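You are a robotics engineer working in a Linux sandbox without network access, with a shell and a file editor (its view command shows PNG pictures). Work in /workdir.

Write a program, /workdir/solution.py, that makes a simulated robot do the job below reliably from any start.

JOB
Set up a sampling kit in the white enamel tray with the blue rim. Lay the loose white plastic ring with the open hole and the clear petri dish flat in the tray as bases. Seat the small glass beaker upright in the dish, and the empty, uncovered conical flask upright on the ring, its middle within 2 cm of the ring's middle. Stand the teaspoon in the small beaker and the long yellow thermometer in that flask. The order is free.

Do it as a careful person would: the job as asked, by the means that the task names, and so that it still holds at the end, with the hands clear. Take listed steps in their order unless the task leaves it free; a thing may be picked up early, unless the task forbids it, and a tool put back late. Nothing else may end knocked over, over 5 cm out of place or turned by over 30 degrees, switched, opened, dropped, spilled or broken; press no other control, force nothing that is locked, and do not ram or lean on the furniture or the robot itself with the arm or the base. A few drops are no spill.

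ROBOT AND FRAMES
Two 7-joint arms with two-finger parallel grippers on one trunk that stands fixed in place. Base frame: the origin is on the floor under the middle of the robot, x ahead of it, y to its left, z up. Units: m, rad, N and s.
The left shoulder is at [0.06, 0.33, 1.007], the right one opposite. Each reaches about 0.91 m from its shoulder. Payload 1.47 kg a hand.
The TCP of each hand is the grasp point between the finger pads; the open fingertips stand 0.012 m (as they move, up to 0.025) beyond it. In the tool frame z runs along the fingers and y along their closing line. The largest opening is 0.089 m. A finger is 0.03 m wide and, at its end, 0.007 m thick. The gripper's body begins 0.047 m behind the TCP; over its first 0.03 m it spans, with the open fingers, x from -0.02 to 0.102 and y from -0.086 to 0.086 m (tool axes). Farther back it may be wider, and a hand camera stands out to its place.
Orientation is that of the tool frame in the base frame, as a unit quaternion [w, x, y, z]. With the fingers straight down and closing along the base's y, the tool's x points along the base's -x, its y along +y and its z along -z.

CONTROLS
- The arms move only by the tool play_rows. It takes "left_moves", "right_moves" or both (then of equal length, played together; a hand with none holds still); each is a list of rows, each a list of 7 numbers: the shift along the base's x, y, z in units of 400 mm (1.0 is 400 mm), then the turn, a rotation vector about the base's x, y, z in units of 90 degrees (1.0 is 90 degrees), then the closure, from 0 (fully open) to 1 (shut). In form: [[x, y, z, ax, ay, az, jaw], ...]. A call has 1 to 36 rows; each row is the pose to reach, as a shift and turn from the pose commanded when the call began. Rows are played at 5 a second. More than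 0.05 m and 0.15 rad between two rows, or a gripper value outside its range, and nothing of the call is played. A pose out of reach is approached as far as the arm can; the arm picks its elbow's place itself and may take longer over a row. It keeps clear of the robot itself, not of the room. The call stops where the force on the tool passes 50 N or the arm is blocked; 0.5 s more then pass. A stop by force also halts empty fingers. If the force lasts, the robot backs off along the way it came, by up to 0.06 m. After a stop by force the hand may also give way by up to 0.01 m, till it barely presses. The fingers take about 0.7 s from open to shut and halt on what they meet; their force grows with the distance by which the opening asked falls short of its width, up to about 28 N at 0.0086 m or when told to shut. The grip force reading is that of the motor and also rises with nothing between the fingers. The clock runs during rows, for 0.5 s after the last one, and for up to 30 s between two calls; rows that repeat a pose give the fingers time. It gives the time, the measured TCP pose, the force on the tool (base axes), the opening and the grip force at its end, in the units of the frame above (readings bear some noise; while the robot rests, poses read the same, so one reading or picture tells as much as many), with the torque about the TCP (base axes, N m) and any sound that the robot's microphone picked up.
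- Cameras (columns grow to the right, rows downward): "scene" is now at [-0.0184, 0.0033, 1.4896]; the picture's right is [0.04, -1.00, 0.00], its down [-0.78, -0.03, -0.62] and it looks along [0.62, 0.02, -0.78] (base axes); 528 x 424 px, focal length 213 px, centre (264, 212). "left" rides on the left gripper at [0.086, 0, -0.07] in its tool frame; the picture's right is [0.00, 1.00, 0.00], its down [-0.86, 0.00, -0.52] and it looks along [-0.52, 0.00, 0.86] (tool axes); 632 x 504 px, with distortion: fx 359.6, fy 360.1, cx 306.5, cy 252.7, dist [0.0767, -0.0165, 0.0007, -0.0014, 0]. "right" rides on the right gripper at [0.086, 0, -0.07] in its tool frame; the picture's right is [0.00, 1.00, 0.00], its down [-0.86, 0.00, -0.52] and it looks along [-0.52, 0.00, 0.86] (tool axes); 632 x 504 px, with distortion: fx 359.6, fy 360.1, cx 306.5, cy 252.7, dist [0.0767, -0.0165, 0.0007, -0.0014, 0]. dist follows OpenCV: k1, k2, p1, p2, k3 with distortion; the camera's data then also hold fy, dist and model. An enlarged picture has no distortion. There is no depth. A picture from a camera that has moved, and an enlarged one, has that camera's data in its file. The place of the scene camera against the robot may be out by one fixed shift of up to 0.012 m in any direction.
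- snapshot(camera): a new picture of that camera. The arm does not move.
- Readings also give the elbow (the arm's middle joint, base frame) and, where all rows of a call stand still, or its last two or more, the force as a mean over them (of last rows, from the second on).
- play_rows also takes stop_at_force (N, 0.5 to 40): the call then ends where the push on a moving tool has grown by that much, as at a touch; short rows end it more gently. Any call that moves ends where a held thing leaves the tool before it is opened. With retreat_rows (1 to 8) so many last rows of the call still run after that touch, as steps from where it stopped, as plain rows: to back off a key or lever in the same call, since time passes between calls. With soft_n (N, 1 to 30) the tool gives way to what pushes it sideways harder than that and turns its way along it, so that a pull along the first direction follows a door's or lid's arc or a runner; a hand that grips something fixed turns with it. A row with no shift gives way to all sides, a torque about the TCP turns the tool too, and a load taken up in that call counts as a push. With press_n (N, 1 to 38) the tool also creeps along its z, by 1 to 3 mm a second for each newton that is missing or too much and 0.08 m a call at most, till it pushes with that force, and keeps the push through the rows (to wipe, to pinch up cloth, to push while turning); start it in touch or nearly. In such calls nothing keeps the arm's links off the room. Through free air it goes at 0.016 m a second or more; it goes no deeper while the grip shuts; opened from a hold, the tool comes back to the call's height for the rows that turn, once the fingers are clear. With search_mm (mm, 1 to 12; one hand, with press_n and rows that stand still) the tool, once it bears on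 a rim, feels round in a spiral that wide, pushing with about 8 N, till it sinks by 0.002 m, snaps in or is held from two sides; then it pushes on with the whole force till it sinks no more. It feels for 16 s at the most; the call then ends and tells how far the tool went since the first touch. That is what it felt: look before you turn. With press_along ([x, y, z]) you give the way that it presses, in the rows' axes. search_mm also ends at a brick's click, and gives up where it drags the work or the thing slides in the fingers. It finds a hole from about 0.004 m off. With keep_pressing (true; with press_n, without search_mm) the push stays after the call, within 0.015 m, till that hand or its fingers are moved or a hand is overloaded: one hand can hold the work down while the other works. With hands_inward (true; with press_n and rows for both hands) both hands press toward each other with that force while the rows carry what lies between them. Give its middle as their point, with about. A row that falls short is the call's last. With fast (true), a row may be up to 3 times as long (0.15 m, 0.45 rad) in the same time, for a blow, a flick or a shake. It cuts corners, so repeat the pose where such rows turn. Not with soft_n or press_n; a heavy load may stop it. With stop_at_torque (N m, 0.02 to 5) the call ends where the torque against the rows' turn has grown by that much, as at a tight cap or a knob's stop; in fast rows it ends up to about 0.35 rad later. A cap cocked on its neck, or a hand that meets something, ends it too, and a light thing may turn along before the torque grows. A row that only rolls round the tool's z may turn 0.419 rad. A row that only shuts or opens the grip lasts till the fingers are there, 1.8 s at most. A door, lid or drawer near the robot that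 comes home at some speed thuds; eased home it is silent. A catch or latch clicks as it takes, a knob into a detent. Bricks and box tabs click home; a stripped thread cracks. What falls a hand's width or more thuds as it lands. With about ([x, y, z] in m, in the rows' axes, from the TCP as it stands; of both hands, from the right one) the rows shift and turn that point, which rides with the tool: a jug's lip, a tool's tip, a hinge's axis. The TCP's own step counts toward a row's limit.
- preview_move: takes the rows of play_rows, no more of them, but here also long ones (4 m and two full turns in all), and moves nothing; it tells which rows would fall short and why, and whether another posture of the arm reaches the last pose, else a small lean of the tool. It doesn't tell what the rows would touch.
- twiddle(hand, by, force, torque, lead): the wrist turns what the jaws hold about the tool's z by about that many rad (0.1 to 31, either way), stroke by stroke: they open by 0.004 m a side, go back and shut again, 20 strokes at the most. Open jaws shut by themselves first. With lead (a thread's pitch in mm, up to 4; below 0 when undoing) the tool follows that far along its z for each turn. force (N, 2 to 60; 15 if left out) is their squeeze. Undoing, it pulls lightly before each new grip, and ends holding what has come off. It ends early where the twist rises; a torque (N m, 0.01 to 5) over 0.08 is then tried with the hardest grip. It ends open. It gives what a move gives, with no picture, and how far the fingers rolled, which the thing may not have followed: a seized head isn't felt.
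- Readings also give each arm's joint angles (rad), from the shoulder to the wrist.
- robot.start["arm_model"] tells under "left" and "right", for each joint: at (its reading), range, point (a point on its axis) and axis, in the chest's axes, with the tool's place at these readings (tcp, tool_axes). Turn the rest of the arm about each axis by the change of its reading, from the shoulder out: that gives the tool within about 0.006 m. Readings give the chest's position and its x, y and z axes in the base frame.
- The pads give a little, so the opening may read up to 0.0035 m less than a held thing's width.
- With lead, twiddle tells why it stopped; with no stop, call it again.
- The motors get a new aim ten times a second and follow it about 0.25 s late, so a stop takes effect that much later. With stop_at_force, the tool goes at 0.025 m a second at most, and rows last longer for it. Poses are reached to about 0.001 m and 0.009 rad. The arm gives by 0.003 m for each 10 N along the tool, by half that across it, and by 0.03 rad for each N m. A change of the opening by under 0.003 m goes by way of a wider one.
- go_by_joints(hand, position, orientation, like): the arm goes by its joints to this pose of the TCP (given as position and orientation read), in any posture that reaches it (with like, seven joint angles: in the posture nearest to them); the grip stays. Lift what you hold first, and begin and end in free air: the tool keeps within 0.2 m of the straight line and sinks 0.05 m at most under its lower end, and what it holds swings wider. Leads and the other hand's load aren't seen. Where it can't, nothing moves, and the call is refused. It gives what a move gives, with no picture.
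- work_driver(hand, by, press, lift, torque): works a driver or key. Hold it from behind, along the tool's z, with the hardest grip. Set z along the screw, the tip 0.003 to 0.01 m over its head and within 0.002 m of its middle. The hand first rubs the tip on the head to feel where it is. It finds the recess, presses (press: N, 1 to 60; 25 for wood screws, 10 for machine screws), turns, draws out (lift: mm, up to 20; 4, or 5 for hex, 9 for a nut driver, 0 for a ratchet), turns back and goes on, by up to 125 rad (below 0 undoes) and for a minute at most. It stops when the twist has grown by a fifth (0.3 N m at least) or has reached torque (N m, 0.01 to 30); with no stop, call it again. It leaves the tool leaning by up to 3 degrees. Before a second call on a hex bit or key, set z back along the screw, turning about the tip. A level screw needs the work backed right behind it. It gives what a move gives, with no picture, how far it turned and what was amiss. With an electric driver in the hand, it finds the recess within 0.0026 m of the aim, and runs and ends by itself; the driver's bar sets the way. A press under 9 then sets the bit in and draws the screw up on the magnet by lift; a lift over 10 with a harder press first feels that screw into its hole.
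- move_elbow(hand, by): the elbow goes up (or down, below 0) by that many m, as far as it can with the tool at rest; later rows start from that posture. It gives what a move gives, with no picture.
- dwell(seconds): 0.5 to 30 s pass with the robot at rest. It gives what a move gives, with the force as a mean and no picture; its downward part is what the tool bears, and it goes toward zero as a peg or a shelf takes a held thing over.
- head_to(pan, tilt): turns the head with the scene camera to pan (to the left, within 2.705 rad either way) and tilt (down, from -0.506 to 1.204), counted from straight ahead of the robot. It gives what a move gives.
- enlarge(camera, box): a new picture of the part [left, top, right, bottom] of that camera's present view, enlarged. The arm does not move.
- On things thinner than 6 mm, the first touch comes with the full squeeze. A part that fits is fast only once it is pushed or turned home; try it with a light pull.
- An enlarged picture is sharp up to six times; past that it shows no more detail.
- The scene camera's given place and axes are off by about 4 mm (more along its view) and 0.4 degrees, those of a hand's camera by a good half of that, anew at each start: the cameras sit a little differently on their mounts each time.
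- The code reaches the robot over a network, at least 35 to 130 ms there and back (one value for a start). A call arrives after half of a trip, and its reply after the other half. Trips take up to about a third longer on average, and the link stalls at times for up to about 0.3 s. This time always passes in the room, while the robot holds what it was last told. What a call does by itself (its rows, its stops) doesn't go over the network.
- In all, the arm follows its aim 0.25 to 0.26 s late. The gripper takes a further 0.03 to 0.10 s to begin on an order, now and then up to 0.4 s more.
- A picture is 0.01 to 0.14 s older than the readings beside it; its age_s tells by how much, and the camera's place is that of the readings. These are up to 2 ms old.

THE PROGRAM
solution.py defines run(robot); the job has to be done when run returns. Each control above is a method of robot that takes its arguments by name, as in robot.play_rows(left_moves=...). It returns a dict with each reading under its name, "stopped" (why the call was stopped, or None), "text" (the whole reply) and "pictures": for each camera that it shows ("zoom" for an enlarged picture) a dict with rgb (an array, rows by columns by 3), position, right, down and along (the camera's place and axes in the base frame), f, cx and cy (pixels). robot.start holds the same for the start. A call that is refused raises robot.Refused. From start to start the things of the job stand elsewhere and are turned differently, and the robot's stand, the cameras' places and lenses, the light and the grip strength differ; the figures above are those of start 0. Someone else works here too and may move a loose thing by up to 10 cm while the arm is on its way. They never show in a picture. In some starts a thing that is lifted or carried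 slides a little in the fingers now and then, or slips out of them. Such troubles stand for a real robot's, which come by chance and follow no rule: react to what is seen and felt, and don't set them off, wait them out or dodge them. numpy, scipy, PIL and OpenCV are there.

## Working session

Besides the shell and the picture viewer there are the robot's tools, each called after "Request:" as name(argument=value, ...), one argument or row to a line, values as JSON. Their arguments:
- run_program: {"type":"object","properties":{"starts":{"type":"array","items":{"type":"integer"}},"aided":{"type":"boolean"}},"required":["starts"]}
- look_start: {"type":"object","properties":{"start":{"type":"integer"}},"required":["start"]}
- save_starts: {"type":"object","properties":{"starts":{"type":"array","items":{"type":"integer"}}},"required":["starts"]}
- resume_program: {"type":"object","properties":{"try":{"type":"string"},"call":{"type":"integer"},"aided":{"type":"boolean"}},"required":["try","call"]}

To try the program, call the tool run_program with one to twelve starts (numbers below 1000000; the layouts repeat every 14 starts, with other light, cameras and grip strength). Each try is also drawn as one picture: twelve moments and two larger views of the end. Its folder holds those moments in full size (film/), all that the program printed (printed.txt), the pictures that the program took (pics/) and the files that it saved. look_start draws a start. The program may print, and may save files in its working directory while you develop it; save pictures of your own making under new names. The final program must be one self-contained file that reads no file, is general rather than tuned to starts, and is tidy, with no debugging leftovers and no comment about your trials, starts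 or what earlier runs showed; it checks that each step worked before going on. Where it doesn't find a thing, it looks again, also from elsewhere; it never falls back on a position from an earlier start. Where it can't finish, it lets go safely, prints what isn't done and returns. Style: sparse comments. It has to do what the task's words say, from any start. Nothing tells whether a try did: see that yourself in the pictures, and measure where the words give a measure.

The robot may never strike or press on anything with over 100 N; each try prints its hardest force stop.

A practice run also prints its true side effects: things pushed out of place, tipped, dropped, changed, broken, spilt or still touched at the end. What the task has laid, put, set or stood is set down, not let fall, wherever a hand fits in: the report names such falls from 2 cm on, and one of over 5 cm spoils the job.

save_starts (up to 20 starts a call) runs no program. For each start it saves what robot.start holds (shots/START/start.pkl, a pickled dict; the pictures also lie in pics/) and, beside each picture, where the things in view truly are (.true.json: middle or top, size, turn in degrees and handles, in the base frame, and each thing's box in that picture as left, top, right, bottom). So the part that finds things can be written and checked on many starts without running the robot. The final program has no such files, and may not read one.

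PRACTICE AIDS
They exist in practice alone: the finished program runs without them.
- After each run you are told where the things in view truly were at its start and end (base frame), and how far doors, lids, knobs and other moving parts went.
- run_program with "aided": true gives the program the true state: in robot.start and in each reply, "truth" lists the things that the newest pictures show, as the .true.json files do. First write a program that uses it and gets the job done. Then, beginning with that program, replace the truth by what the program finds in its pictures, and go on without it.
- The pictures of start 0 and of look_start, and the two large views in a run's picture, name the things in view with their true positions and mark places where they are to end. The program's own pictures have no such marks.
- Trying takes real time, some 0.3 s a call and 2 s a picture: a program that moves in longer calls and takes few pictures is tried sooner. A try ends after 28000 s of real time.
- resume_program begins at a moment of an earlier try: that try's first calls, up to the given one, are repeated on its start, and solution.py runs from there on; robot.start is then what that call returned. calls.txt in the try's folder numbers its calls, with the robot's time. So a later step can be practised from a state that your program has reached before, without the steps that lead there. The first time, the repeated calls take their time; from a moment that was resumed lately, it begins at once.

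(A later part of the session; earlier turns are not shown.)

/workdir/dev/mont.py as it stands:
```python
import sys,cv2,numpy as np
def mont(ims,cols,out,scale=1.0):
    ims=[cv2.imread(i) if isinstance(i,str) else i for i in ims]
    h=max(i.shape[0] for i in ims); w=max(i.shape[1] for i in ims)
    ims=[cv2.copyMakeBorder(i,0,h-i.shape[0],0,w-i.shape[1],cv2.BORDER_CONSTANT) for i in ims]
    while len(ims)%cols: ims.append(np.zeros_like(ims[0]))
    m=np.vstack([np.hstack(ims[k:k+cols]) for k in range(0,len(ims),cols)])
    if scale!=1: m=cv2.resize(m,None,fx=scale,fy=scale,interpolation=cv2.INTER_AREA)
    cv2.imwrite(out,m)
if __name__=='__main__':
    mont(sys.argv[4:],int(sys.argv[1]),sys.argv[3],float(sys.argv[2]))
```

```bash
cd /workdir; ls -la . dev runs; cat dev/p1_geom.py
```

```text
.:
total 32
drwxr-xr-x  7 agent agent 4096 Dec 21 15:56 .
drwxr-xr-x 22 root  root  4096 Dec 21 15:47 ..
drwxr-xr-x  2 agent agent 4096 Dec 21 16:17 dev
drwxr-xr-x  2 agent agent 4096 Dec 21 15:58 pics
drwxr-xr-x 13 agent agent 4096 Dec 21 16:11 runs
drwxr-xr-x 16 agent agent 4096 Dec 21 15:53 shots
-rw-r--r--  1 agent agent 3578 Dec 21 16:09 solution.py
drwxr-xr-x  3 agent agent 4096 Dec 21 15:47 start0

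dev:
total 96
drwxr-xr-x 2 agent agent  4096 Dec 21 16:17 .
drwxr-xr-x 7 agent agent  4096 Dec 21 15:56 ..
-rw-r--r-- 1 agent agent  2832 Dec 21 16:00 base.py
-rw-r--r-- 1 agent agent  1554 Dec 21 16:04 geo.py
-rw-r--r-- 1 agent agent  2355 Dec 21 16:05 kin.py
-rw-r--r-- 1 agent agent  1027 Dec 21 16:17 lib.py
-rw-r--r-- 1 agent agent   627 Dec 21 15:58 mont.py
-rw-r--r-- 1 agent agent  7641 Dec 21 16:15 p1_geom.py
-rw-r--r-- 1 agent agent  8391 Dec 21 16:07 p2_arm.py
-rw-r--r-- 1 agent agent 17274 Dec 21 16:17 p3_see.py
-rw-r--r-- 1 agent agent   372 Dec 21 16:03 pk.py
-rw-r--r-- 1 agent agent   893 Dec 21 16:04 t1.py
-rw-r--r-- 1 agent agent  1200 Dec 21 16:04 t2.py
-rw-r--r-- 1 agent agent  2511 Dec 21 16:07 t3.py
-rw-r--r-- 1 agent agent  1410 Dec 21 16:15 t4.py
-rw-r--r-- 1 agent agent   476 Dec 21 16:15 t5.py
-rw-r--r-- 1 agent agent  1595 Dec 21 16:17 t6.py

runs:
total 52
drwxr-xr-x 13 agent agent 4096 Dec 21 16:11 .
drwxr-xr-x  7 agent agent 4096 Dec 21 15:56 ..
drwxr-xr-x  3 agent agent 4096 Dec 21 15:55 002_start3
drwxr-xr-x  4 agent agent 4096 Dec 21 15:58 003_start0
drwxr-xr-x  4 agent agent 4096 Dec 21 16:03 004_start0
drwxr-xr-x  4 agent agent 4096 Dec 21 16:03 004_start3
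drwxr-xr-x  4 agent agent 4096 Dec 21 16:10 005_start15
drwxr-xr-x  4 agent agent 4096 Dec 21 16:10 005_start16
drwxr-xr-x  4 agent agent 4096 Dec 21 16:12 005_start18
drwxr-xr-x  4 agent agent 4096 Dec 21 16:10 005_start19
drwxr-xr-x  4 agent agent 4096 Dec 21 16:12 005_start21
drwxr-xr-x  4 agent agent 4096 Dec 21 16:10 005_start22
drwxr-xr-x  4 agent agent 4096 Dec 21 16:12 005_start27
"""Sets up the sampling kit in the enamel tray.

Things are found by fitting their known outlines to the pictures. Every arm path is first
played through on a model of the arm and checked against what has been found.
"""
from collections import namedtuple
from itertools import product

import cv2
import numpy as np
from scipy.ndimage import map_coordinates
from scipy.optimize import minimize
from scipy.spatial.transform import Rotation

UP = np.array([0.0, 0.0, 1.0])
WIDE = 0.0888
CAMERA_AT = np.array([0.086, 0.0, -0.07])
CAMERA_AXES = np.array([[0, 1, 0], [-0.8551, 0, -0.5185], [-0.5185, 0, 0.8551]]).T

TRAY_HALF = np.array([0.14, 0.194])
TRAY_CORNER = 0.035
TRAY_HEIGHT = 0.036
TRAY_WALL = 0.024
TRAY_FLOOR = 0.004
SCREEN_HEIGHT = 0.1

# Bodies as stacks of cylinders along their axis: from, to, radius.
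BODY = {
    "ring": [(0, 0.013, 0.069)],
    "dish": [(0, 0.014, 0.044)],
    "beaker": [(0, 0.096, 0.038)],
    "flask": [(0, 0.04, 0.042), (0.04, 0.07, 0.035), (0.07, 0.1, 0.026), (0.1, 0.145, 0.019)],
    "spoon": [(0, 0.048, 0.015), (0.048, 0.14, 0.006)],
    "thermometer": [(0, 0.3, 0.006)],
    "large beaker": [(0, 0.2, 0.076)],
    "eyewash": [(0, 0.2, 0.02), (0.2, 0.29, 0.036)],
    "eyewash lever": [(0.11, 0.2, 0.014)],
}

Pose = namedtuple("Pose", "p R")
Thing = namedtuple("Thing", "foot axis")


class Trouble(Exception):
    """A step did not work out; the job is looked over and the step tried anew."""


def unit(v):
    return v / np.linalg.norm(v, axis=-1, keepdims=True)


def turn(vector):
    angle = np.linalg.norm(vector)
    if angle < 1e-12:
        return np.eye(3)
    x, y, z = np.asarray(vector) / angle
    k = np.array([[0, -z, y], [z, 0, -x], [-y, x, 0]])
    return np.eye(3) + np.sin(angle) * k + (1 - np.cos(angle)) * k @ k


def turn_between(start, end):
    return Rotation.from_matrix(end @ start.T).as_rotvec()


def swing(a, b):
    """The shortest turn that takes direction a to direction b."""
    normal = np.cross(a, b)
    size = np.linalg.norm(normal)
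    return turn(normal / size * np.arctan2(size, a @ b)) if size > 1e-9 else np.eye(3)


def heading(degrees):
    return np.array([np.cos(np.radians(degrees)), np.sin(np.radians(degrees)), 0.0])


def bearing(v):
    return np.degrees(np.arctan2(v[1], v[0]))


def apart(a, b):
    return float(np.linalg.norm((a - b)[:2]))


def lean(axis):
    return np.degrees(np.arccos(np.clip(axis[2], -1, 1)))


def attitude(yaw, tilt=0.0):
    """Tool axes with the camera's side facing yaw and the fingers swung out that way by tilt."""
    out, t = heading(yaw), np.radians(tilt)
    x, z = out * np.cos(t) + UP * np.sin(t), out * np.sin(t) - UP * np.cos(t)
    return np.column_stack([x, np.cross(z, x), z])


def shifted(pose, shift):
    return Pose(pose.p + shift, pose.R)


def backed(pose, distance):
    return shifted(pose, -distance * pose.R[:, 2])


def looking_at(point, yaw, tilt, distance):
    R = attitude(yaw, tilt)
    return Pose(point - R @ (CAMERA_AT + distance * CAMERA_AXES[:, 2]), R)


def in_tool(thing, pose):
    return Thing(pose.R.T @ (thing.foot - pose.p), pose.R.T @ thing.axis)


def in_room(thing, pose):
    return Thing(pose.p + pose.R @ thing.foot, pose.R @ thing.axis)


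def holding(held, R, goal):
    """The tool's pose, near the axes R, that brings a held thing to its goal."""
    R = swing(R @ held.axis, goal.axis) @ R
    return Pose(goal.foot - R @ held.foot, R)


def between(start, end, step, angle, eased=False):
    shift, spin = end.p - start.p, turn_between(start.R, end.R)
    count = max(np.linalg.norm(shift) / step, np.linalg.norm(spin) / angle, 1e-3)
    count = int(np.ceil(count * (1.35 if eased else 1)))
    parts = np.arange(1, count + 1) / count
    if eased:
        parts = parts - 0.35 * np.sin(2 * np.pi * parts) / (2 * np.pi)
    return [Pose(start.p + s * shift, turn(s * spin) @ start.R) for s in parts]


def across(axis):
    first = unit(np.cross(axis, np.eye(3)[np.argmin(np.abs(axis))]))
    return first, np.cross(axis, first)


def fingertip(opening):
    """How far the fingertips stand beyond the TCP; the linkage swings them out as they shut."""
    return np.sqrt(0.055 ** 2 - (opening / 2 - 0.009) ** 2) - 0.030


def box_points(low, high, step=0.014):
    lines = [np.linspace(a, b, int(np.ceil(abs(b - a) / step)) + 1) for a, b in zip(low, high)]
    grid = np.array(list(product(*lines)))
    return grid[(np.isclose(grid, low) | np.isclose(grid, high)).any(axis=1)]


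def hand_points(opening):
    tip, half = fingertip(opening), opening / 2
    side = np.vstack([
        box_points((-0.015, half, tip - 0.02), (0.015, half + 0.007, tip)),
        box_points((-0.016, half, tip - 0.058), (0.016, half + 0.016, tip - 0.026)),
        box_points((-0.02, 0.02, -0.1), (0.02, max(half + 0.042, 0.064), -0.047), 0.02)])
    return np.vstack([
        side, side * [1, -1, 1],
        box_points((-0.038, -0.05, -0.15), (0.038, 0.05, -0.08), 0.025),
        box_points((-0.06, -0.02, -0.145), (-0.038, 0.02, -0.095), 0.025),
        box_points((0.068, -0.018, -0.092), (0.105, 0.018, -0.05), 0.02)])


def body_points(name, thing):
    first, second = across(thing.axis)
    angles = np.linspace(0, 2 * np.pi, 16, endpoint=False)[:, None]
    round_ = np.cos(angles) * first + np.sin(angles) * second
    return np.vstack([thing.foot + h * thing.axis + radius * round_[::1 if radius > 0.01 else 4]
                      for low, high, radius in BODY[name]
                      for h in np.linspace(low, high, int((high - low) / 0.02) + 2)])


def corner_gap(a, b):
    return np.hypot(np.maximum(a, 0), np.maximum(b, 0)) + np.minimum(np.maximum(a, b), 0)


class Room:
    """What has been found so far, and how far points are from it."""

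    def __init__(self):
        self.bench = None
        self.tray = None
        self.screen = None
        self.things = {}

    @property
    def floor(self):
        return self.bench + TRAY_FLOOR

    def from_rim(self, points):
        """Level distance from the tray's outer edge, below zero inside."""
        local = np.abs((points - self.tray.p) @ self.tray.R)[..., :2] - (TRAY_HALF - TRAY_CORNER)
        return corner_gap(local[..., 0], local[..., 1]) - TRAY_CORNER

    def from_screen(self, points):
        """Level distance from the low screen that ends the bench, below zero beyond it."""
        return (points - self.screen.p) @ self.screen.R[:, 1]

    def ground(self, points):
        return np.where(self.from_rim(points) < 0, self.floor, self.bench)

    def gap_to(self, name, points):
        thing = self.things[name]
        offset = points - thing.foot
        h = offset @ thing.axis
        r = np.sqrt(np.maximum((offset ** 2).sum(-1) - h ** 2, 0))
        return np.min([corner_gap(r - radius, np.maximum(low - h, h - high))
                       for low, high, radius in BODY[name]], axis=0)

    def gap(self, points, skip=()):
        height = points[..., 2] - self.bench
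        rim, side = self.from_rim(points), self.from_screen(points)
        wall = TRAY_WALL * (1 - 0.4 * np.clip(height / TRAY_HEIGHT, 0, 1))
        clutter = np.where(points[..., 0] > self.tray.p[0] + 0.1, 0.4, 0.21)
        gaps = [corner_gap(np.maximum(rim, -wall - rim), height - TRAY_HEIGHT),
                corner_gap(np.maximum(side, -0.012 - side), height - SCREEN_HEIGHT),
                corner_gap(np.maximum(side + 0.06, 0.3 - points[..., 0]), height - clutter)]
        gaps += [self.gap_to(name, points) for name in self.things if name not in skip]
        if "bench" not in skip:
            gaps.append(corner_gap(0.27 - points[..., 0], height))
        return np.min(gaps, axis=0)
```

```bash
cd /workdir; cat dev/p2_arm.py
```

```text
Leg = namedtuple("Leg", "to opening skip load margin", defaults=(WIDE, (), None, 0.012))


class Arm:
    """One arm: its model for planning, and its commands."""

    def __init__(self, link, side, room):
        self.link, self.side, self.room = link, side, room
        start = link.reading
        model, chest = start["arm_model"][side], np.array(start["chest position"])
        self.zero, self.limits = np.array(model["at"]), np.array(model["range"])
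        self.pivots, self.axes = np.array(model["point"]) + chest, unit(np.array(model["axis"]))
        self.tool = Pose(np.array(model["tcp"]) + chest, np.array(model["tool_axes"]).T)
        self.shoulder = self.pivots[0]
        self.outward = np.sign(self.shoulder[1])
        self.home = Pose(self.shoulder + [0.31, self.outward * 0.17, 0.21],
                         attitude(self.outward * 5, 25))
        self.posture = self.solve(np.array([-0.4, -0.8, 0, 2.2, 0, 1.2, 0]), self.home, 60)[0]
        self.aim, self.jaw, self.other = self.pose, 0.0, None

    def read(self, name):
        return self.link.reading[f"{self.side}_{name}"]

    @property
    def pose(self):
        w, x, y, z = self.read("orientation")
        return Pose(np.array(self.read("position")), Rotation.from_quat([x, y, z, w]).as_matrix())

    @property
    def joints(self):
        return np.array(self.read("joint angles"))

    def forward(self, joints):
        R, shift = np.eye(3), np.zeros(3)
        pivots, axes = np.zeros((7, 3)), np.zeros((7, 3))
        for i, angle in enumerate(joints - self.zero):
            pivots[i], axes[i] = R @ self.pivots[i] + shift, R @ self.axes[i]
            R = R @ turn(self.axes[i] * angle)
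            shift = pivots[i] - R @ self.pivots[i]
        return Pose(R @ self.tool.p + shift, R @ self.tool.R), pivots, axes

    def solve(self, joints, goal, rounds=5):
        for _ in range(rounds):
            pose, pivots, axes = self.forward(joints)
            error = np.r_[goal.p - pose.p, 0.3 * turn_between(pose.R, goal.R)]
            if np.linalg.norm(error) < 1e-3:
                return joints, pivots
            jacobian = np.vstack([np.cross(axes, pose.p - pivots).T, 0.3 * axes.T])
            step = jacobian.T @ np.linalg.solve(jacobian @ jacobian.T + 1e-4 * np.eye(6), error)
            joints = joints + np.clip(step, -0.4, 0.4)
        return joints, None

    @staticmethod
    def link_balls(pivots):
        elbow, wrist, flange = pivots[3], pivots[4], pivots[6]
        centres = [elbow + s * (wrist - elbow) for s in (0, 0.25, 0.5, 0.75, 1)]
        return (np.array(centres + [(wrist + flange) / 2, flange]),
                np.array([0.08, 0.085, 0.075, 0.06, 0.055, 0.06, 0.045]))

    def balls(self):
        pose, pivots, _ = self.forward(self.joints)
        centres, radii = self.link_balls(pivots)
        hand = pose.p + np.array([[0, 0, -0.06], CAMERA_AT]) @ pose.R.T
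        return np.vstack([centres, hand]), np.r_[radii, 0.095, 0.035]

    def within_reach(self, pose):
        behind = pose.p - 0.247 * pose.R[:, 2] - self.shoulder
        along = behind @ pose.R[:, 2]
        aside = np.sqrt(max(behind @ behind - along ** 2, 0))
        return np.hypot(along, aside - 0.076) < 0.642

    def hand_gap(self, poses, leg):
        points = hand_points(leg.opening)
        if leg.load is not None:
            points = np.vstack([points, leg.load])
        cloud = np.vstack([pose.p + points @ pose.R.T for pose in poses])
        return self.room.gap(cloud, leg.skip).min()

    def rehearse(self, legs, state=None):
        """Plays legs through on the model: the pose and joints at their end, or None."""
        pose, joints = state or (self.pose, self.joints)
        others, sizes = self.other.balls()
        for leg in legs:
            poses = between(pose, leg.to, 0.02, 0.09)
            if not self.within_reach(leg.to) or self.hand_gap(poses, leg) < leg.margin:
                return None
            for pose in poses:
                after, pivots = self.solve(joints, pose)
                room_left = np.minimum(after - self.limits[:, 0], self.limits[:, 1] - after)
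                if (pivots is None or np.abs(after - joints).max() > 0.4 or room_left.min() < 0.12
                        or after[3] > 2.85 or pivots[3, 2] < self.shoulder[2] + 0.06):
                    return None
                joints = after
                centres, radii = self.link_balls(pivots)
                if (self.room.gap(centres) - radii).min() < 0.012:
                    return None
                centres, radii = np.vstack([centres, pose.p]), np.r_[radii, 0.1]
                spacing = np.linalg.norm(centres[:, None] - others, axis=-1)
                if (spacing - sizes - radii[:, None]).min() < 0.0:
                    return None
        return pose, joints

    def routes(self, start, goal):
        """Ways through free air from start to goal, the plainest first."""
        yield [goal]
        level = max(start.p[2], goal.p[2])
        for height in (level, max(level + 0.04, self.room.bench + 0.26)):
            up, over = (shifted(pose, UP * (height - pose.p[2])) for pose in (start, goal))
            yield [up, over, goal]
        yield [backed(start, 0.08), backed(goal, 0.08), goal]
        yield [up, self.home, over, goal]

    def route(self, goal, state=None, then=(), **leg):
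        state = state or (self.pose, self.joints)
        for poses in self.routes(state[0], goal):
            end = self.rehearse([Leg(pose, **leg) for pose in poses] + list(then), state)
            if end:
                return poses, end
        return None, None

    def play(self, poses, **options):
        """Plays poses as rows and tells why the call was stopped, if it was."""
        for first in range(0, len(poses), 36):
            part = poses[first:first + 36]
            rows = [[*((pose.p - self.aim.p) / 0.4).tolist(),
                     *(turn_between(self.aim.R, pose.R) / (np.pi / 2)).tolist(), self.jaw]
                    for pose in part]
            reply = self.link.call("play_rows", **{f"{self.side}_moves": rows}, **options)
            self.aim = self.pose if reply["stopped"] else part[-1]
            if reply["stopped"]:
                return reply["stopped"]
        return None

    def move(self, poses, step=0.045, angle=0.14):
        rows, last = [], self.aim
        for pose in poses:
            rows += between(last, pose, step, angle, eased=True)
            last = pose
        stopped = self.play(rows)
        if stopped:
            raise Trouble(stopped)
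        if np.linalg.norm(self.pose.p - last.p) > 0.012:
            self.aim = self.pose
            raise Trouble(f"the {self.side} arm fell short")

    def settle(self, goal):
        """Takes out what is left of the error at a pose."""
        for _ in range(2):
            pose = self.pose
            if np.linalg.norm(goal.p - pose.p) < 0.0008:
                return
            aim = Pose(self.aim.p + goal.p - pose.p, goal.R @ pose.R.T @ self.aim.R)
            stopped = self.play(between(self.aim, aim, 0.01, 0.05) + [aim])
            if stopped:
                raise Trouble(stopped)

    def feel(self, shift, step=0.004, force=3.0):
        """Moves on until something is touched, and tells whether it was."""
        rows = between(self.aim, shifted(self.aim, shift), step, 1)
        stopped = self.play(rows, stop_at_force=force)
        if stopped and not self.link.touched(stopped):
            raise Trouble(stopped)
        return bool(stopped)

    def grip(self, opening):
        self.jaw = float(np.clip(1 - opening / WIDE, 0, 1))
        self.play([self.aim] * 2)
        return self.read("opening")

    def travel(self, goal, **leg):
        poses, _ = self.route(goal, **leg)
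        if poses is None:
            raise Trouble(f"no clear way for the {self.side} arm")
        self.move(poses)

    def park(self):
        if np.linalg.norm(self.pose.p - self.home.p) > 0.01:
            self.travel(self.home, margin=0.004, opening=WIDE * (1 - self.jaw))
        if np.abs(self.joints - self.posture).max() > 0.3:
            x, y, z, w = Rotation.from_matrix(self.home.R).as_quat().tolist()
            self.link.call("go_by_joints", hand=self.side, position=self.home.p.tolist(),
                           orientation=[w, x, y, z], like=self.posture.tolist())
            self.aim = self.pose
```

```bash
cd /workdir; cat dev/p3_see.py; cat dev/lib.py; cat dev/t6.py; cat solution.py
```

```text
# A stroke is a run of model points with their directions, and the mark it leaves in a picture:
# a "line" or "spot" of that width, an "edge", or the "end" of a line.
Stroke = namedtuple("Stroke", "points along tint mark width faint weight")


class View:
    """One picture, free of distortion, with its camera."""

    def __init__(self, picture, mount=None):
        rgb = picture["rgb"]
        self.focal = np.array([picture["f"], picture.get("fy", picture["f"])])
        self.centre = np.array([picture["cx"], picture["cy"]])
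        self.open = np.pad(np.ones(np.array(rgb.shape[:2]) - 6, np.uint8), 3)
        if "dist" in picture:
            lens = np.eye(3)
            lens[[0, 1], [0, 1]], lens[:2, 2] = self.focal, self.centre
            maps = cv2.initUndistortRectifyMap(lens, np.array(picture["dist"], float), None, lens,
                                               rgb.shape[1::-1], cv2.CV_32FC1)
            rgb = cv2.remap(rgb, *maps, cv2.INTER_CUBIC, borderMode=cv2.BORDER_REPLICATE)
            self.open &= cv2.remap(self.open, *maps, cv2.INTER_NEAREST)
        self.rgb = rgb
        self.given = Pose(np.array(picture["position"], float),
                          np.column_stack([picture[k] for k in ("right", "down", "along")]))
        self.mount(np.zeros(6) if mount is None else mount)
        self.layers = {}

    @property
    def tool(self):
        """The pose of the hand that carries the camera."""
        R = self.given.R @ CAMERA_AXES.T
        return Pose(self.given.p - R @ CAMERA_AT, R)

    def mount(self, error):
        """Corrects the camera by a shift and a turn in its own axes."""
        self.eye = self.given.p + self.given.R @ error[:3]
        self.axes = self.given.R @ turn(error[3:])

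    def pixels(self, points):
        local = (points - self.eye) @ self.axes
        depth = np.maximum(local[..., 2], 1e-3)
        return self.centre + self.focal * local[..., :2] / depth[..., None], depth

    def hide(self, points):
        pixels, depth = self.pixels(points)
        if (depth > 0.01).sum() > 2:
            hull = cv2.convexHull(np.clip(pixels[depth > 0.01], -9000, 9000).astype(np.int32))
            cv2.fillConvexPoly(self.open, hull, 0)
            cv2.polylines(self.open, [hull], True, 0, 9)

    def tinted(self, tint):
        rgb = self.rgb.astype(np.float32)
        bright = rgb[rgb.sum(-1) >= np.percentile(rgb.sum(-1), 60)]
        r, g, b = np.moveaxis(rgb / np.median(bright, axis=0) + 0.12, -1, 0)
        if tint == "dark":
            return -np.log((r + g + b) / 3)
        if tint == "red":
            return np.log(r / g) - np.maximum(np.log(g / b), 0)
        if tint == "yellow":
            return np.log(np.minimum(r, g) / b)
        return np.log(b / np.maximum(r, g))

    def layer(self, tint, width):
        """First and second derivatives, at the scale that suits a mark of so many pixels."""
        level = int(np.clip(np.round(2 * np.log2(max(width, 1) / 2)), 0, 9))
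        if (tint, level) not in self.layers:
            if tint not in self.layers:
                self.layers[tint] = self.tinted(tint)
            sigma = 2 ** (level / 2)
            image = cv2.GaussianBlur(self.layers[tint], (0, 0), sigma)
            orders = ((1, 0), (0, 1), (2, 0), (1, 1), (0, 2))
            self.layers[tint, level] = np.dstack([
                cv2.Sobel(image, cv2.CV_32F, i, j, scale=sigma ** (i + j) / (8 if i + j == 1 else 4))
                for i, j in orders])
        return self.layers[tint, level]

    def evidence(self, stroke, blur=0.0):
        """Per point, how clearly its mark shows (-1 to 1), and whether it is in sight."""
        pixels, depth = self.pixels(stroke.points)
        run = self.pixels(stroke.points + 1e-3 * stroke.along)[0] - pixels
        tx, ty = np.moveaxis(run / (np.linalg.norm(run, axis=-1, keepdims=True) + 1e-9), -1, 0)
        layer = self.layer(stroke.tint, max(stroke.width, blur) * self.focal[0] / np.median(depth))
        x = np.clip(pixels[..., 0], 0, layer.shape[1] - 1).astype(np.float32)
        y = np.clip(pixels[..., 1], 0, layer.shape[0] - 1).astype(np.float32)
        seen = self.open[y.astype(int), x.astype(int)] * (depth > 0.03) * stroke.weight
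        samples = [cv2.remap(layer, x[i:i + 30000], y[i:i + 30000], cv2.INTER_LINEAR)
                   for i in range(0, len(x), 30000)]
        gx, gy, gxx, gxy, gyy = np.moveaxis(np.concatenate(samples), -1, 0)
        bend_along = gxx * tx ** 2 + 2 * gxy * tx * ty + gyy * ty ** 2
        bend_across = gxx + gyy - bend_along
        slope_along, slope_across = gx * tx + gy * ty, gy * tx - gx * ty
        if stroke.mark == "line":
            value = -bend_across - np.abs(bend_along) - 0.3 * np.abs(slope_across)
        elif stroke.mark == "spot":
            value = -2 * np.maximum(bend_across, bend_along)
        elif stroke.mark == "end":
            value = -slope_along - np.abs(slope_across)
        else:
            value = (np.hypot(slope_across, 0.7 * bend_across)
                     - np.hypot(slope_along, 0.7 * bend_along))
        return np.maximum(value / (np.abs(value) + stroke.faint), -0.4), seen


def match(views, draw, blur=0.0):
    """How well the strokes drawn for each guess agree with the views, and how much is in sight."""
    total, sight, whole = 0.0, 0.0, 0.0
    for view in views:
        for stroke in draw(view.eye):
            value, seen = view.evidence(stroke, blur)
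            total, sight = total + (value * seen).mean(-1), sight + seen.mean(-1)
            whole = whole + np.mean(stroke.weight, -1) if np.ndim(stroke.weight) else whole + stroke.weight
    return total / (sight + 0.1 * whole + 1e-9), sight / (whole + 1e-9)


def climb(rate, start, spread, rounds=10, count=120):
    """Finds the best rated guess near start by ever tighter sampling."""
    random = np.random.default_rng(0)
    spread = np.array(spread, float)
    middle, shape = np.array(start, float), np.eye(len(spread))
    best, top = middle, -np.inf
    for _ in range(rounds):
        steps = random.multivariate_normal(np.zeros(len(spread)), shape, count)
        steps[0] = (best - middle) / spread
        rating = rate(middle + steps * spread)
        order = np.argsort(-rating)[:max(count // 8, 6)]
        best, top = middle + steps[order[0]] * spread, rating[order[0]]
        elite = steps[order] - steps[order[:3]].mean(0)
        middle = middle + steps[order[:3]].mean(0) * spread
        shape = 0.75 * elite.T @ elite / len(elite) + 0.2 * shape
    return best, top


def peaks(guesses, rating, count, spacing):
    chosen = []
    for i in np.argsort(-rating)[:4000]:
        if all(np.linalg.norm(guesses[i, :2] - other[:2]) > spacing for other in chosen):
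            chosen.append(guesses[i])
            if len(chosen) == count:
                break
    return chosen


def patch(centre, half, step):
    x, y = (np.arange(c - h, c + h + 1e-9, step) for c, h in zip(centre, np.broadcast_to(half, 2)))
    return np.stack(np.meshgrid(x, y), -1).reshape(-1, 2)


def at_height(xy, height):
    return np.column_stack([xy, np.broadcast_to(height, len(xy))])


# Round things: circles (radius, height, mark, width, faint, weight), then the wall's profile.
CIRCLES = {
    "ring": [(0.027, 0.013, "edge", 0.001, 0.02, 1.3), (0.042, 0.013, "edge", 0.001, 0.01, 0.8),
             (0.0555, 0.009, "edge", 0.001, 0.01, 0.8), (0.0688, 0.005, "edge", 0.001, 0.01, 1.0)],
    "dish": [(0.0358, 0.001, "line", 0.003, 0.08, 1.0), (0.0435, 0.014, "line", 0.001, 0.02, 1.0)],
    "beaker": [(0.0365, 0.095, "line", 0.0012, 0.02, 1.4), (0.0335, 0.003, "edge", 0.001, 0.01, 0.5)],
    "flask": [(0.031, 0.001, "line", 0.0018, 0.04, 1.0), (0.0172, 0.144, "line", 0.002, 0.04, 0.9),
              (0.0418, 0.011, "edge", 0.001, 0.01, 0.4)],
    "large beaker": [(0.067, 0.003, "edge", 0.002, 0.01, 1.0), (0.071, 0.198, "edge", 0.002, 0.02, 0.5)],
}
WALLS = {
    "beaker": [(0.0345, 0.01), (0.035, 0.088)],
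    "flask": [(0.0412, 0.02), (0.0178, 0.104), (0.0168, 0.138)],
    "large beaker": [(0.068, 0.01), (0.068, 0.19)],
}


def draw_round(name, feet, axes, count=40):
    def draw(eye):
        toward = eye - feet
        rise = (toward * axes).sum(-1, keepdims=True)
        toward = toward - rise * axes
        reach = np.linalg.norm(toward, axis=-1, keepdims=True) + 1e-9
        first = (toward / reach)[:, None]
        second = np.cross(axes[:, None], first)
        angles = np.linspace(0, 2 * np.pi, count, endpoint=False)[:, None]
        out = np.cos(angles) * first + np.sin(angles) * second
        along = np.cos(angles) * second - np.sin(angles) * first
        strokes = [Stroke((feet + height * axes)[:, None] + radius * out, along, "dark", *looks)
                   for radius, height, *looks in CIRCLES[name]]
        wall = WALLS.get(name, [])
        for (r0, h0), (r1, h1) in zip(wall, wall[1:]):
            slope = (r1 - r0) / (h1 - h0)
            cosine = ((r0 + slope * (rise - h0)) / reach)[:, None]
            sides = np.tile([1, -1], count // 5)[:, None]
            parts = np.repeat(np.linspace(0, 1, count // 5), 2)[:, None]
            out = np.clip(cosine, -1, 1) * first + sides * np.sqrt(np.maximum(1 - cosine ** 2, 0)) * second
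            points = feet[:, None] + (h0 + parts * (h1 - h0)) * axes[:, None] + (r0 + parts * (r1 - r0)) * out
            weight = (np.abs(cosine[..., 0]) < 0.9) * min(8 * (h1 - h0), 0.7)
            strokes.append(Stroke(points, axes[:, None] + slope * out, "dark", "edge", 0.001, 0.01, weight))
        return strokes
    return draw


# Long things: runs along the axis (from, to, points, tint, mark, width, faint, weight).
RUNS = {
    "spoon": [(0.024, 0.024, 1, "dark", "spot", 0.024, 0.15, 0.8),
              (0.056, 0.132, 14, "dark", "line", 0.0065, 0.1, 1.2),
              (0.14, 0.14, 1, "dark", "end", 0.006, 0.1, 0.3)],
    "thermometer": [(0.007, 0.007, 1, "red", "spot", 0.006, 0.1, 1.0),
                    (0.28, 0.28, 1, "yellow", "spot", 0.009, 0.1, 1.0),
                    (0.11, 0.265, 16, "yellow", "line", 0.005, 0.015, 0.7),
                    (0.02, 0.09, 8, "red", "line", 0.002, 0.015, 0.4)],
    "eyewash": [(0.02, 0.035, 2, "red", "line", 0.028, 0.1, 0.6),
                (0.11, 0.16, 5, "red", "line", 0.03, 0.1, 1.0),
                (0.055, 0.085, 3, "dark", "line", 0.028, 0.2, 0.6)],
}


def draw_long(name, feet, axes, runs=slice(None)):
    strokes = [Stroke(feet[:, None] + np.linspace(low, high, count)[:, None] * axes[:, None],
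                      axes[:, None], *looks) for low, high, count, *looks in RUNS[name][runs]]
    return lambda eye: strokes


def drawing(name, feet, axes, **options):
    axes = np.broadcast_to(axes, feet.shape)
    return (draw_long if name in RUNS else draw_round)(name, feet, axes, **options)


def draw_tray(guesses, width=0.005):
    """The blue rim, for guesses of x, y, bench height and turn."""
    inner, radius = TRAY_HALF - TRAY_CORNER, TRAY_CORNER - 0.0015
    points, along = [], []
    for quarter, (sx, sy) in enumerate(((1, 1), (-1, 1), (-1, -1), (1, -1))):
        for angle in 90 * quarter + np.array([20, 45, 70]):
            points.append(np.r_[inner * (sx, sy), 0] + radius * heading(angle))
            along.append(heading(angle + 90))
        out = heading(90 * quarter)
        for part in np.linspace(-1, 1, 12):
            points.append(np.r_[inner, 0] * (out + part * heading(90 * quarter + 90)) + radius * out)
            along.append(heading(90 * quarter + 90))
    spin = Rotation.from_rotvec(guesses[:, 3:] * UP).as_matrix().transpose(0, 2, 1)
    points = guesses[:, None, :3] + np.array(points) @ spin + UP * (TRAY_HEIGHT - 0.003)
    strokes = [Stroke(points, np.array(along) @ spin, "blue", "line", width, 0.1, 1.0)]
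    return lambda eye: strokes


def finger_edges(opening):
    """The outline of the fingers' ends as the hand's camera sees it, in the tool's axes."""
    edges = np.array([[[-14.2, 0, -22], [-14.2, 0, -4]], [[-11, 0, 0.7], [11, 0, 0.7]],
                      [[16, 2.8, -0.5], [16, 5.5, -0.5]], [[16, 6.8, -2], [16, 6.8, -16]]]) / 1000
    edges = edges + [GX, opening / 2, fingertip(opening) + GZ]
    runs = edges[:, 1] - edges[:, 0]
    points = (edges[:, 0] + np.linspace(0, 1, 8)[:, None, None] * runs).reshape(-1, 3)
    along = np.tile(unit(runs), (8, 1))
    return np.vstack([points, points * [1, -1, 1]]), np.vstack([along, along * [1, -1, 1]])


GX, GZ = 0.0005, -0.002


def hand_mount(views, opening):
    """The shift of a hand's camera that puts the fingers where they show."""
    edges, along = finger_edges(opening)

    def rate(shifts, blur):
        rating = 0
        for view in views:
            pose = view.tool
            points = pose.p + edges @ pose.R.T - (shifts @ view.axes.T)[:, None]
            stroke = Stroke(points, along @ pose.R.T, "dark", "edge", 0.0005, 0.5, 1.0)
            rating = rating + view.evidence(stroke, blur)[0].mean(-1)
        return rating

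    shift = np.zeros(3)
    for blur, spread in ((0.004, 0.003), (0.0015, 0.001), (0.0, 0.0004)):
        shift, _ = climb(lambda shifts: rate(shifts, blur), shift, [spread] * 3)
    return np.r_[shift, 0, 0, 0]


def hide_hand(view, pose, opening):
    tip, half = fingertip(opening), opening / 2
    for side in (1, -1):
        for low, high in (((-0.015, half, tip - 0.04), (0.016, half + 0.007, tip - 0.001)),
                          ((-0.016, half, tip - 0.06), (0.016, half + 0.012, tip - 0.02))):
            view.hide(pose.p + box_points(low, high, 1) * [1, side, 1] @ pose.R.T)


def find_tray(views, bench):
    places = patch((0.55, 0.15), (0.2, 0.4), 0.02)
    guesses = np.vstack([np.column_stack([at_height(places, bench), np.full(len(places), angle)])
                         for angle in np.radians(np.arange(-90, 90, 10))])
    rating = match(views[:1], draw_tray(guesses), 0.035)[0]
    fits = []
    for guess in peaks(guesses, rating, 3, 0.04):
        for blur, spread in ((0.025, 0.015), (0.012, 0.005), (0.0, 0.002)):
            guess, score = climb(lambda g: match(views, draw_tray(g), blur)[0], guess,
                                 spread * np.array([1, 1, 1, 5]), 7)
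        fits.append((score, guess))
    score, guess = max(fits, key=lambda fit: fit[0])
    return Pose(guess[:3], turn(guess[3] * UP)), score


def find_screen(views, tray):
    """The dark top edge of the low screen to the right of the work place."""
    def draw(guesses):
        along = np.column_stack([np.cos(guesses[:, 1]), np.sin(guesses[:, 1]), 0 * guesses[:, 1]])
        middle = [tray.p[0] + 0.08, 0, tray.p[2] + SCREEN_HEIGHT] + guesses[:, :1] * [0, 1, 0]
        points = middle[:, None] + np.linspace(-0.14, 0.16, 30)[:, None] * along[:, None]
        return lambda eye: [Stroke(points, along[:, None], "dark", "line", 0.012, 0.2, 1.0)]

    guesses = patch((tray.p[1] - 0.55, 0), (0.3, 0.4), 0.004)
    guess = guesses[np.argmax(match(views, draw(guesses))[0])]
    guess, score = climb(lambda g: match(views, draw(g))[0], guess, (0.002, 0.005), 5)
    return Pose(np.array([tray.p[0] + 0.08, guess[0] + 0.006, tray.p[2]]), turn(guess[1] * UP)), score


def find_standing(name, views, places, height, count=4):
    """The best fits of an upright thing among the places, the best first."""
    def rate(xy, blur=0.0, **options):
        feet = at_height(xy, 0.0)
        feet[:, 2] = height(feet)
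        return match(views, drawing(name, feet, UP, **options), blur)[0]

    if len(places) > 3000:
        rating = rate(places, 0.003, **({} if name in RUNS else {"count": 12}))
        places = places[np.argsort(-rating)[:1500]]
    fits = []
    for guess in peaks(places, rate(places, 0.002), count, 0.012):
        guess, score = climb(rate, guess, (0.0015, 0.0015), 5, 40)
        foot = np.r_[guess, 0.0]
        foot[2] = height(foot)
        fits.append((score, Thing(foot, UP)))
    return sorted(fits, key=lambda fit: -fit[0])


# How high the two ends of a long thing are when it lies, and which of its runs is its clearest spot.
LYING = {"spoon": (0.008, 0.004, 0), "thermometer": (0.004, 0.0055, 1)}


def find_lying(name, views, places, height):
    """The best fit of the spoon or the thermometer lying down, its clearest spot among the places."""
    tip_up, end_up, run = LYING[name]
    length, anchor = BODY[name][-1][1], RUNS[name][run][0]

    def lay(guesses):
        axes = np.column_stack([np.cos(guesses[:, 2]), np.sin(guesses[:, 2]), 0 * guesses[:, 2]])
        feet = at_height(guesses[:, :2], 0.0) - anchor * axes
        feet[:, 2] = height(feet + length / 2 * axes) + tip_up
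        return feet, unit(axes + UP * (end_up - tip_up) / length)

    def rate(guesses, blur=0.0, **options):
        return match(views, drawing(name, *lay(guesses), **options), blur)[0]

    spots = np.column_stack([places, np.zeros(len(places))])
    fits = []
    for spot in peaks(spots, rate(spots, runs=slice(run, run + 1)), 8, 0.015):
        guesses = spot + np.radians(np.arange(0, 360, 0.7))[:, None] * [0, 0, 1]
        guess = guesses[np.argmax(rate(guesses, 0.008))]
        guess, score = climb(rate, guess, (0.002, 0.002, 0.004 / length), 8, 80)
        fits.append((score, Thing(*(part[0] for part in lay(guess[None])))))
    return sorted(fits, key=lambda fit: -fit[0])
import pickle,json,time,glob,sys
for _f in ('p1_geom.py','p2_arm.py','p3_see.py'): exec(open('/workdir/dev/'+_f).read())
from mont import mont
np.set_printoptions(precision=4,suppress=True,linewidth=170)
def load(p): return pickle.load(open(p,'rb'))
def pose_of(read,h):
    w,x,y,z=read[h+'_orientation']; return Pose(np.array(read[h+'_position']),Rotation.from_quat([x,y,z,w]).as_matrix())
def overlay(view,draws,scale=1,im=None,col=(0,0,255)):
    if im is None: im=cv2.resize(view.rgb[:,:,::-1],None,fx=scale,fy=scale,interpolation=cv2.INTER_CUBIC)
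    for draw in draws:
        for s in draw(view.eye):
            px,_=view.pixels(s.points[0])
            for u,v in px:
                if abs(u)<5000 and abs(v)<5000: cv2.circle(im,(int(round((u+.5)*scale-.5)),int(round((v+.5)*scale-.5))),1,col,-1)
    return im
NAMES={'ring':'bath ring','dish':'petri dish','beaker':'small beaker','flask':'conical flask','spoon':'teaspoon','thermometer':'lab thermometer','large beaker':'large beaker','eyewash':'eyewash dust cap'}
exec(open('lib.py').read())
for run in sorted(glob.glob('/workdir/runs/005_*'))+sorted(glob.glob('/workdir/runs/004_*')):
    V={};t0=time.time()
    for h in('left','right'):
        ds=[load(f'{run}/{h[0]}{n}.pkl') for n in '12']; vs=[View(d['pic']) for d in ds]
        m=hand_mount(vs,WIDE)
        for n,v in zip('12',vs): v.mount(m); hide_hand(v,v.tool,WIDE); V[h[0]+n]=v
    T=load(f'{run}/r2.pkl')['truth']; tr=T['enamel tray']; tr=np.array((tr.get('centre') or tr['top'])[:2])
    vs=list(V.values())
    tray,sc=find_tray(vs,0.85)
    room=Room(); room.tray=tray; room.bench=0.85
    room.screen,s2=find_screen(vs,tray)
    print(run[-11:],'tray',((tray.p-np.r_[tr,0.85])*1000).round(1),round(bearing(tray.R[:,0]),1),round(sc,2),'screen',room.screen.p[1].round(4),round(bearing(room.screen.R[:,0]),1),round(s2,2))
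    places=patch((0.58,0.12),(0.28,0.48),0.003); places=places[room.from_screen(at_height(places,0))>0.03]
    out=''
    for name in ('ring','dish','flask','beaker','large beaker','eyewash','spoon','thermometer'):
        t=time.time()
        if name in LYING:
            fits=find_lying(name,vs,places,room.ground); c=fits[0][1].foot+fits[0][1].axis*BODY[name][-1][1]/2
        else:
            fits=find_standing(name,vs,places,room.ground); c=fits[0][1].foot
        e=((c[:2]-T[NAMES[name]]['centre'][:2])*1000).round(1) if NAMES[name] in T else c[:2].round(3)
        nxt=[f for f in fits[1:] if apart(f[1].foot,fits[0][1].foot)>0.02]
        out+=f' | {name[:5]} {e} {fits[0][0]:.2f}/{nxt[0][0] if nxt else 0:.2f}'
    print('   ',out,f'{time.time()-t0:.0f}s')
import numpy as np, cv2, pickle, time
from scipy.spatial.transform import Rotation as Rot

def unit(v):
    v=np.asarray(v,float); return v/np.linalg.norm(v)
def rotv(v): return Rot.from_rotvec(v).as_matrix()
DOWN=np.diag([-1.,1.,-1.])
def tool(yaw=0,pitch=0,roll=0):
    # yaw about z; pitch>0: fingers lean forward (away from the camera side)
    return rotv([0,0,np.radians(yaw)])@rotv([0,-np.radians(pitch),0])@rotv([np.radians(roll),0,0])@DOWN
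class Bot:
    def __init__(s,robot):
        s.r=robot; s.last=robot.start; s.jaw={'left':0.,'right':0.}; s.n=0
        s.truth={}
        s.note(robot.start)
    def note(s,res):
        if 'left_position' in res: s.last=res
        for t in res.get('truth',[]) or []:
            s.truth[t['name']]=t
        return res
    def pose(s,h):
        q=s.last[h+'_orientation']
        return np.array(s.last[h+'_position']),Rot.from_quat([q[1],q[2],q[3],q[0]]).as_matrix()
    def rows(s,h,p,R,jaw,step=0.045,turn=0.14):
        p0,R0=s.pose(h)
        d=np.asarray(p)-p0; w=Rot.from_matrix(R@R0.T).as_rotvec()
        n=int(max(1,np.ceil(np.linalg.norm(d)/step),np.ceil(np.linalg.norm(w)/turn)))
        n=min(n,36)
        return [[*(d*(i/n)/0.4),*(w*(i/n)/(np.pi/2)),jaw] for i in range(1,n+1)]
    def go(s,h,p=None,R=None,jaw=None,step=0.045,hold=0,**kw):
        p0,R0=s.pose(h)
        if p is None:p=p0
        if R is None:R=R0
        if jaw is not None: s.jaw[h]=jaw
        rows=s.rows(h,p,R,s.jaw[h],step)
        rows=(rows+[rows[-1]]*hold)[:36]
        t=time.time()
        res=s.note(s.r.play_rows(**{h+'_moves':[[float(x) for x in r] for r in rows]},**kw))
        p1,R1=s.pose(h)
        print('go',h,np.round(p,4),'err',np.round(p1-p,4),round(np.linalg.norm(Rot.from_matrix(R@R1.T).as_rotvec()),3),'stop',res['stopped'],'F',res[h+'_force'],'open',res[h+'_opening'],res[h+'_gripper_force'],list(res.get('pictures',{})),'%.1fs'%(time.time()-t))
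        return res
    def snap(s,c,name=None):
        res=s.note(s.r.snapshot(camera=c)); pic=res['pictures'][c]
        if name: s.save(pic,name)
        return pic
    def zoom(s,c,box,name=None):
        res=s.note(s.r.enlarge(camera=c,box=[float(b) for b in box])); pic=res['pictures']['zoom']
        if name: s.save(pic,name)
        return pic
    def save(s,pic,name):
        pickle.dump(dict(pic=pic,truth=dict(s.truth),read={k:v for k,v in s.last.items() if k!='pictures'}),open(name+'.pkl','wb'))

def frame(psi,t=0):
    p,t=np.radians(psi),np.radians(t)
    z=np.array([np.sin(t)*np.cos(p),np.sin(t)*np.sin(p),-np.cos(t)])
    x=np.array([np.cos(t)*np.cos(p),np.cos(t)*np.sin(p),np.sin(t)])
    return np.column_stack([x,np.cross(z,x),z])
CAM=np.array([0.086,0,-0.07])
def view(target,psi,t,dist):
    R=frame(psi,t); along=R@np.array([-0.5185,0,0.8551])
    return np.asarray(target)-along*dist-R@CAM,R
def run(robot):
    b=Bot(robot)
    T=b.truth
    def J(h): print('   ',b.last[h+'_joint angles'],b.last[h+'_elbow'])
    b.go('left',[0.36,0.3,1.25],frame(-150))
    b.go('right',[0.36,-0.3,1.25],frame(150))
    b.go('left',[0.37,0.5,1.217],frame(5,25)); J('left')
    b.go('right',[0.37,-0.5,1.217],frame(-5,25)); J('right')
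    b.snap('scene','scene')
    b.go('left',*view([0.53,0.24,0.85],0,42,0.46)); J('left'); b.snap('left','l1')
    b.go('left',*view([0.58,-0.06,0.85],-50,52,0.46)); J('left'); b.snap('left','l2')
    b.go('left',[0.37,0.5,1.217],frame(5,25))
    b.go('right',*view([0.52,-0.15,0.85],0,42,0.46)); J('right'); b.snap('right','r1')
    b.go('right',*view([0.63,-0.05,0.85],20,42,0.46)); J('right'); b.snap('right','r2')
```

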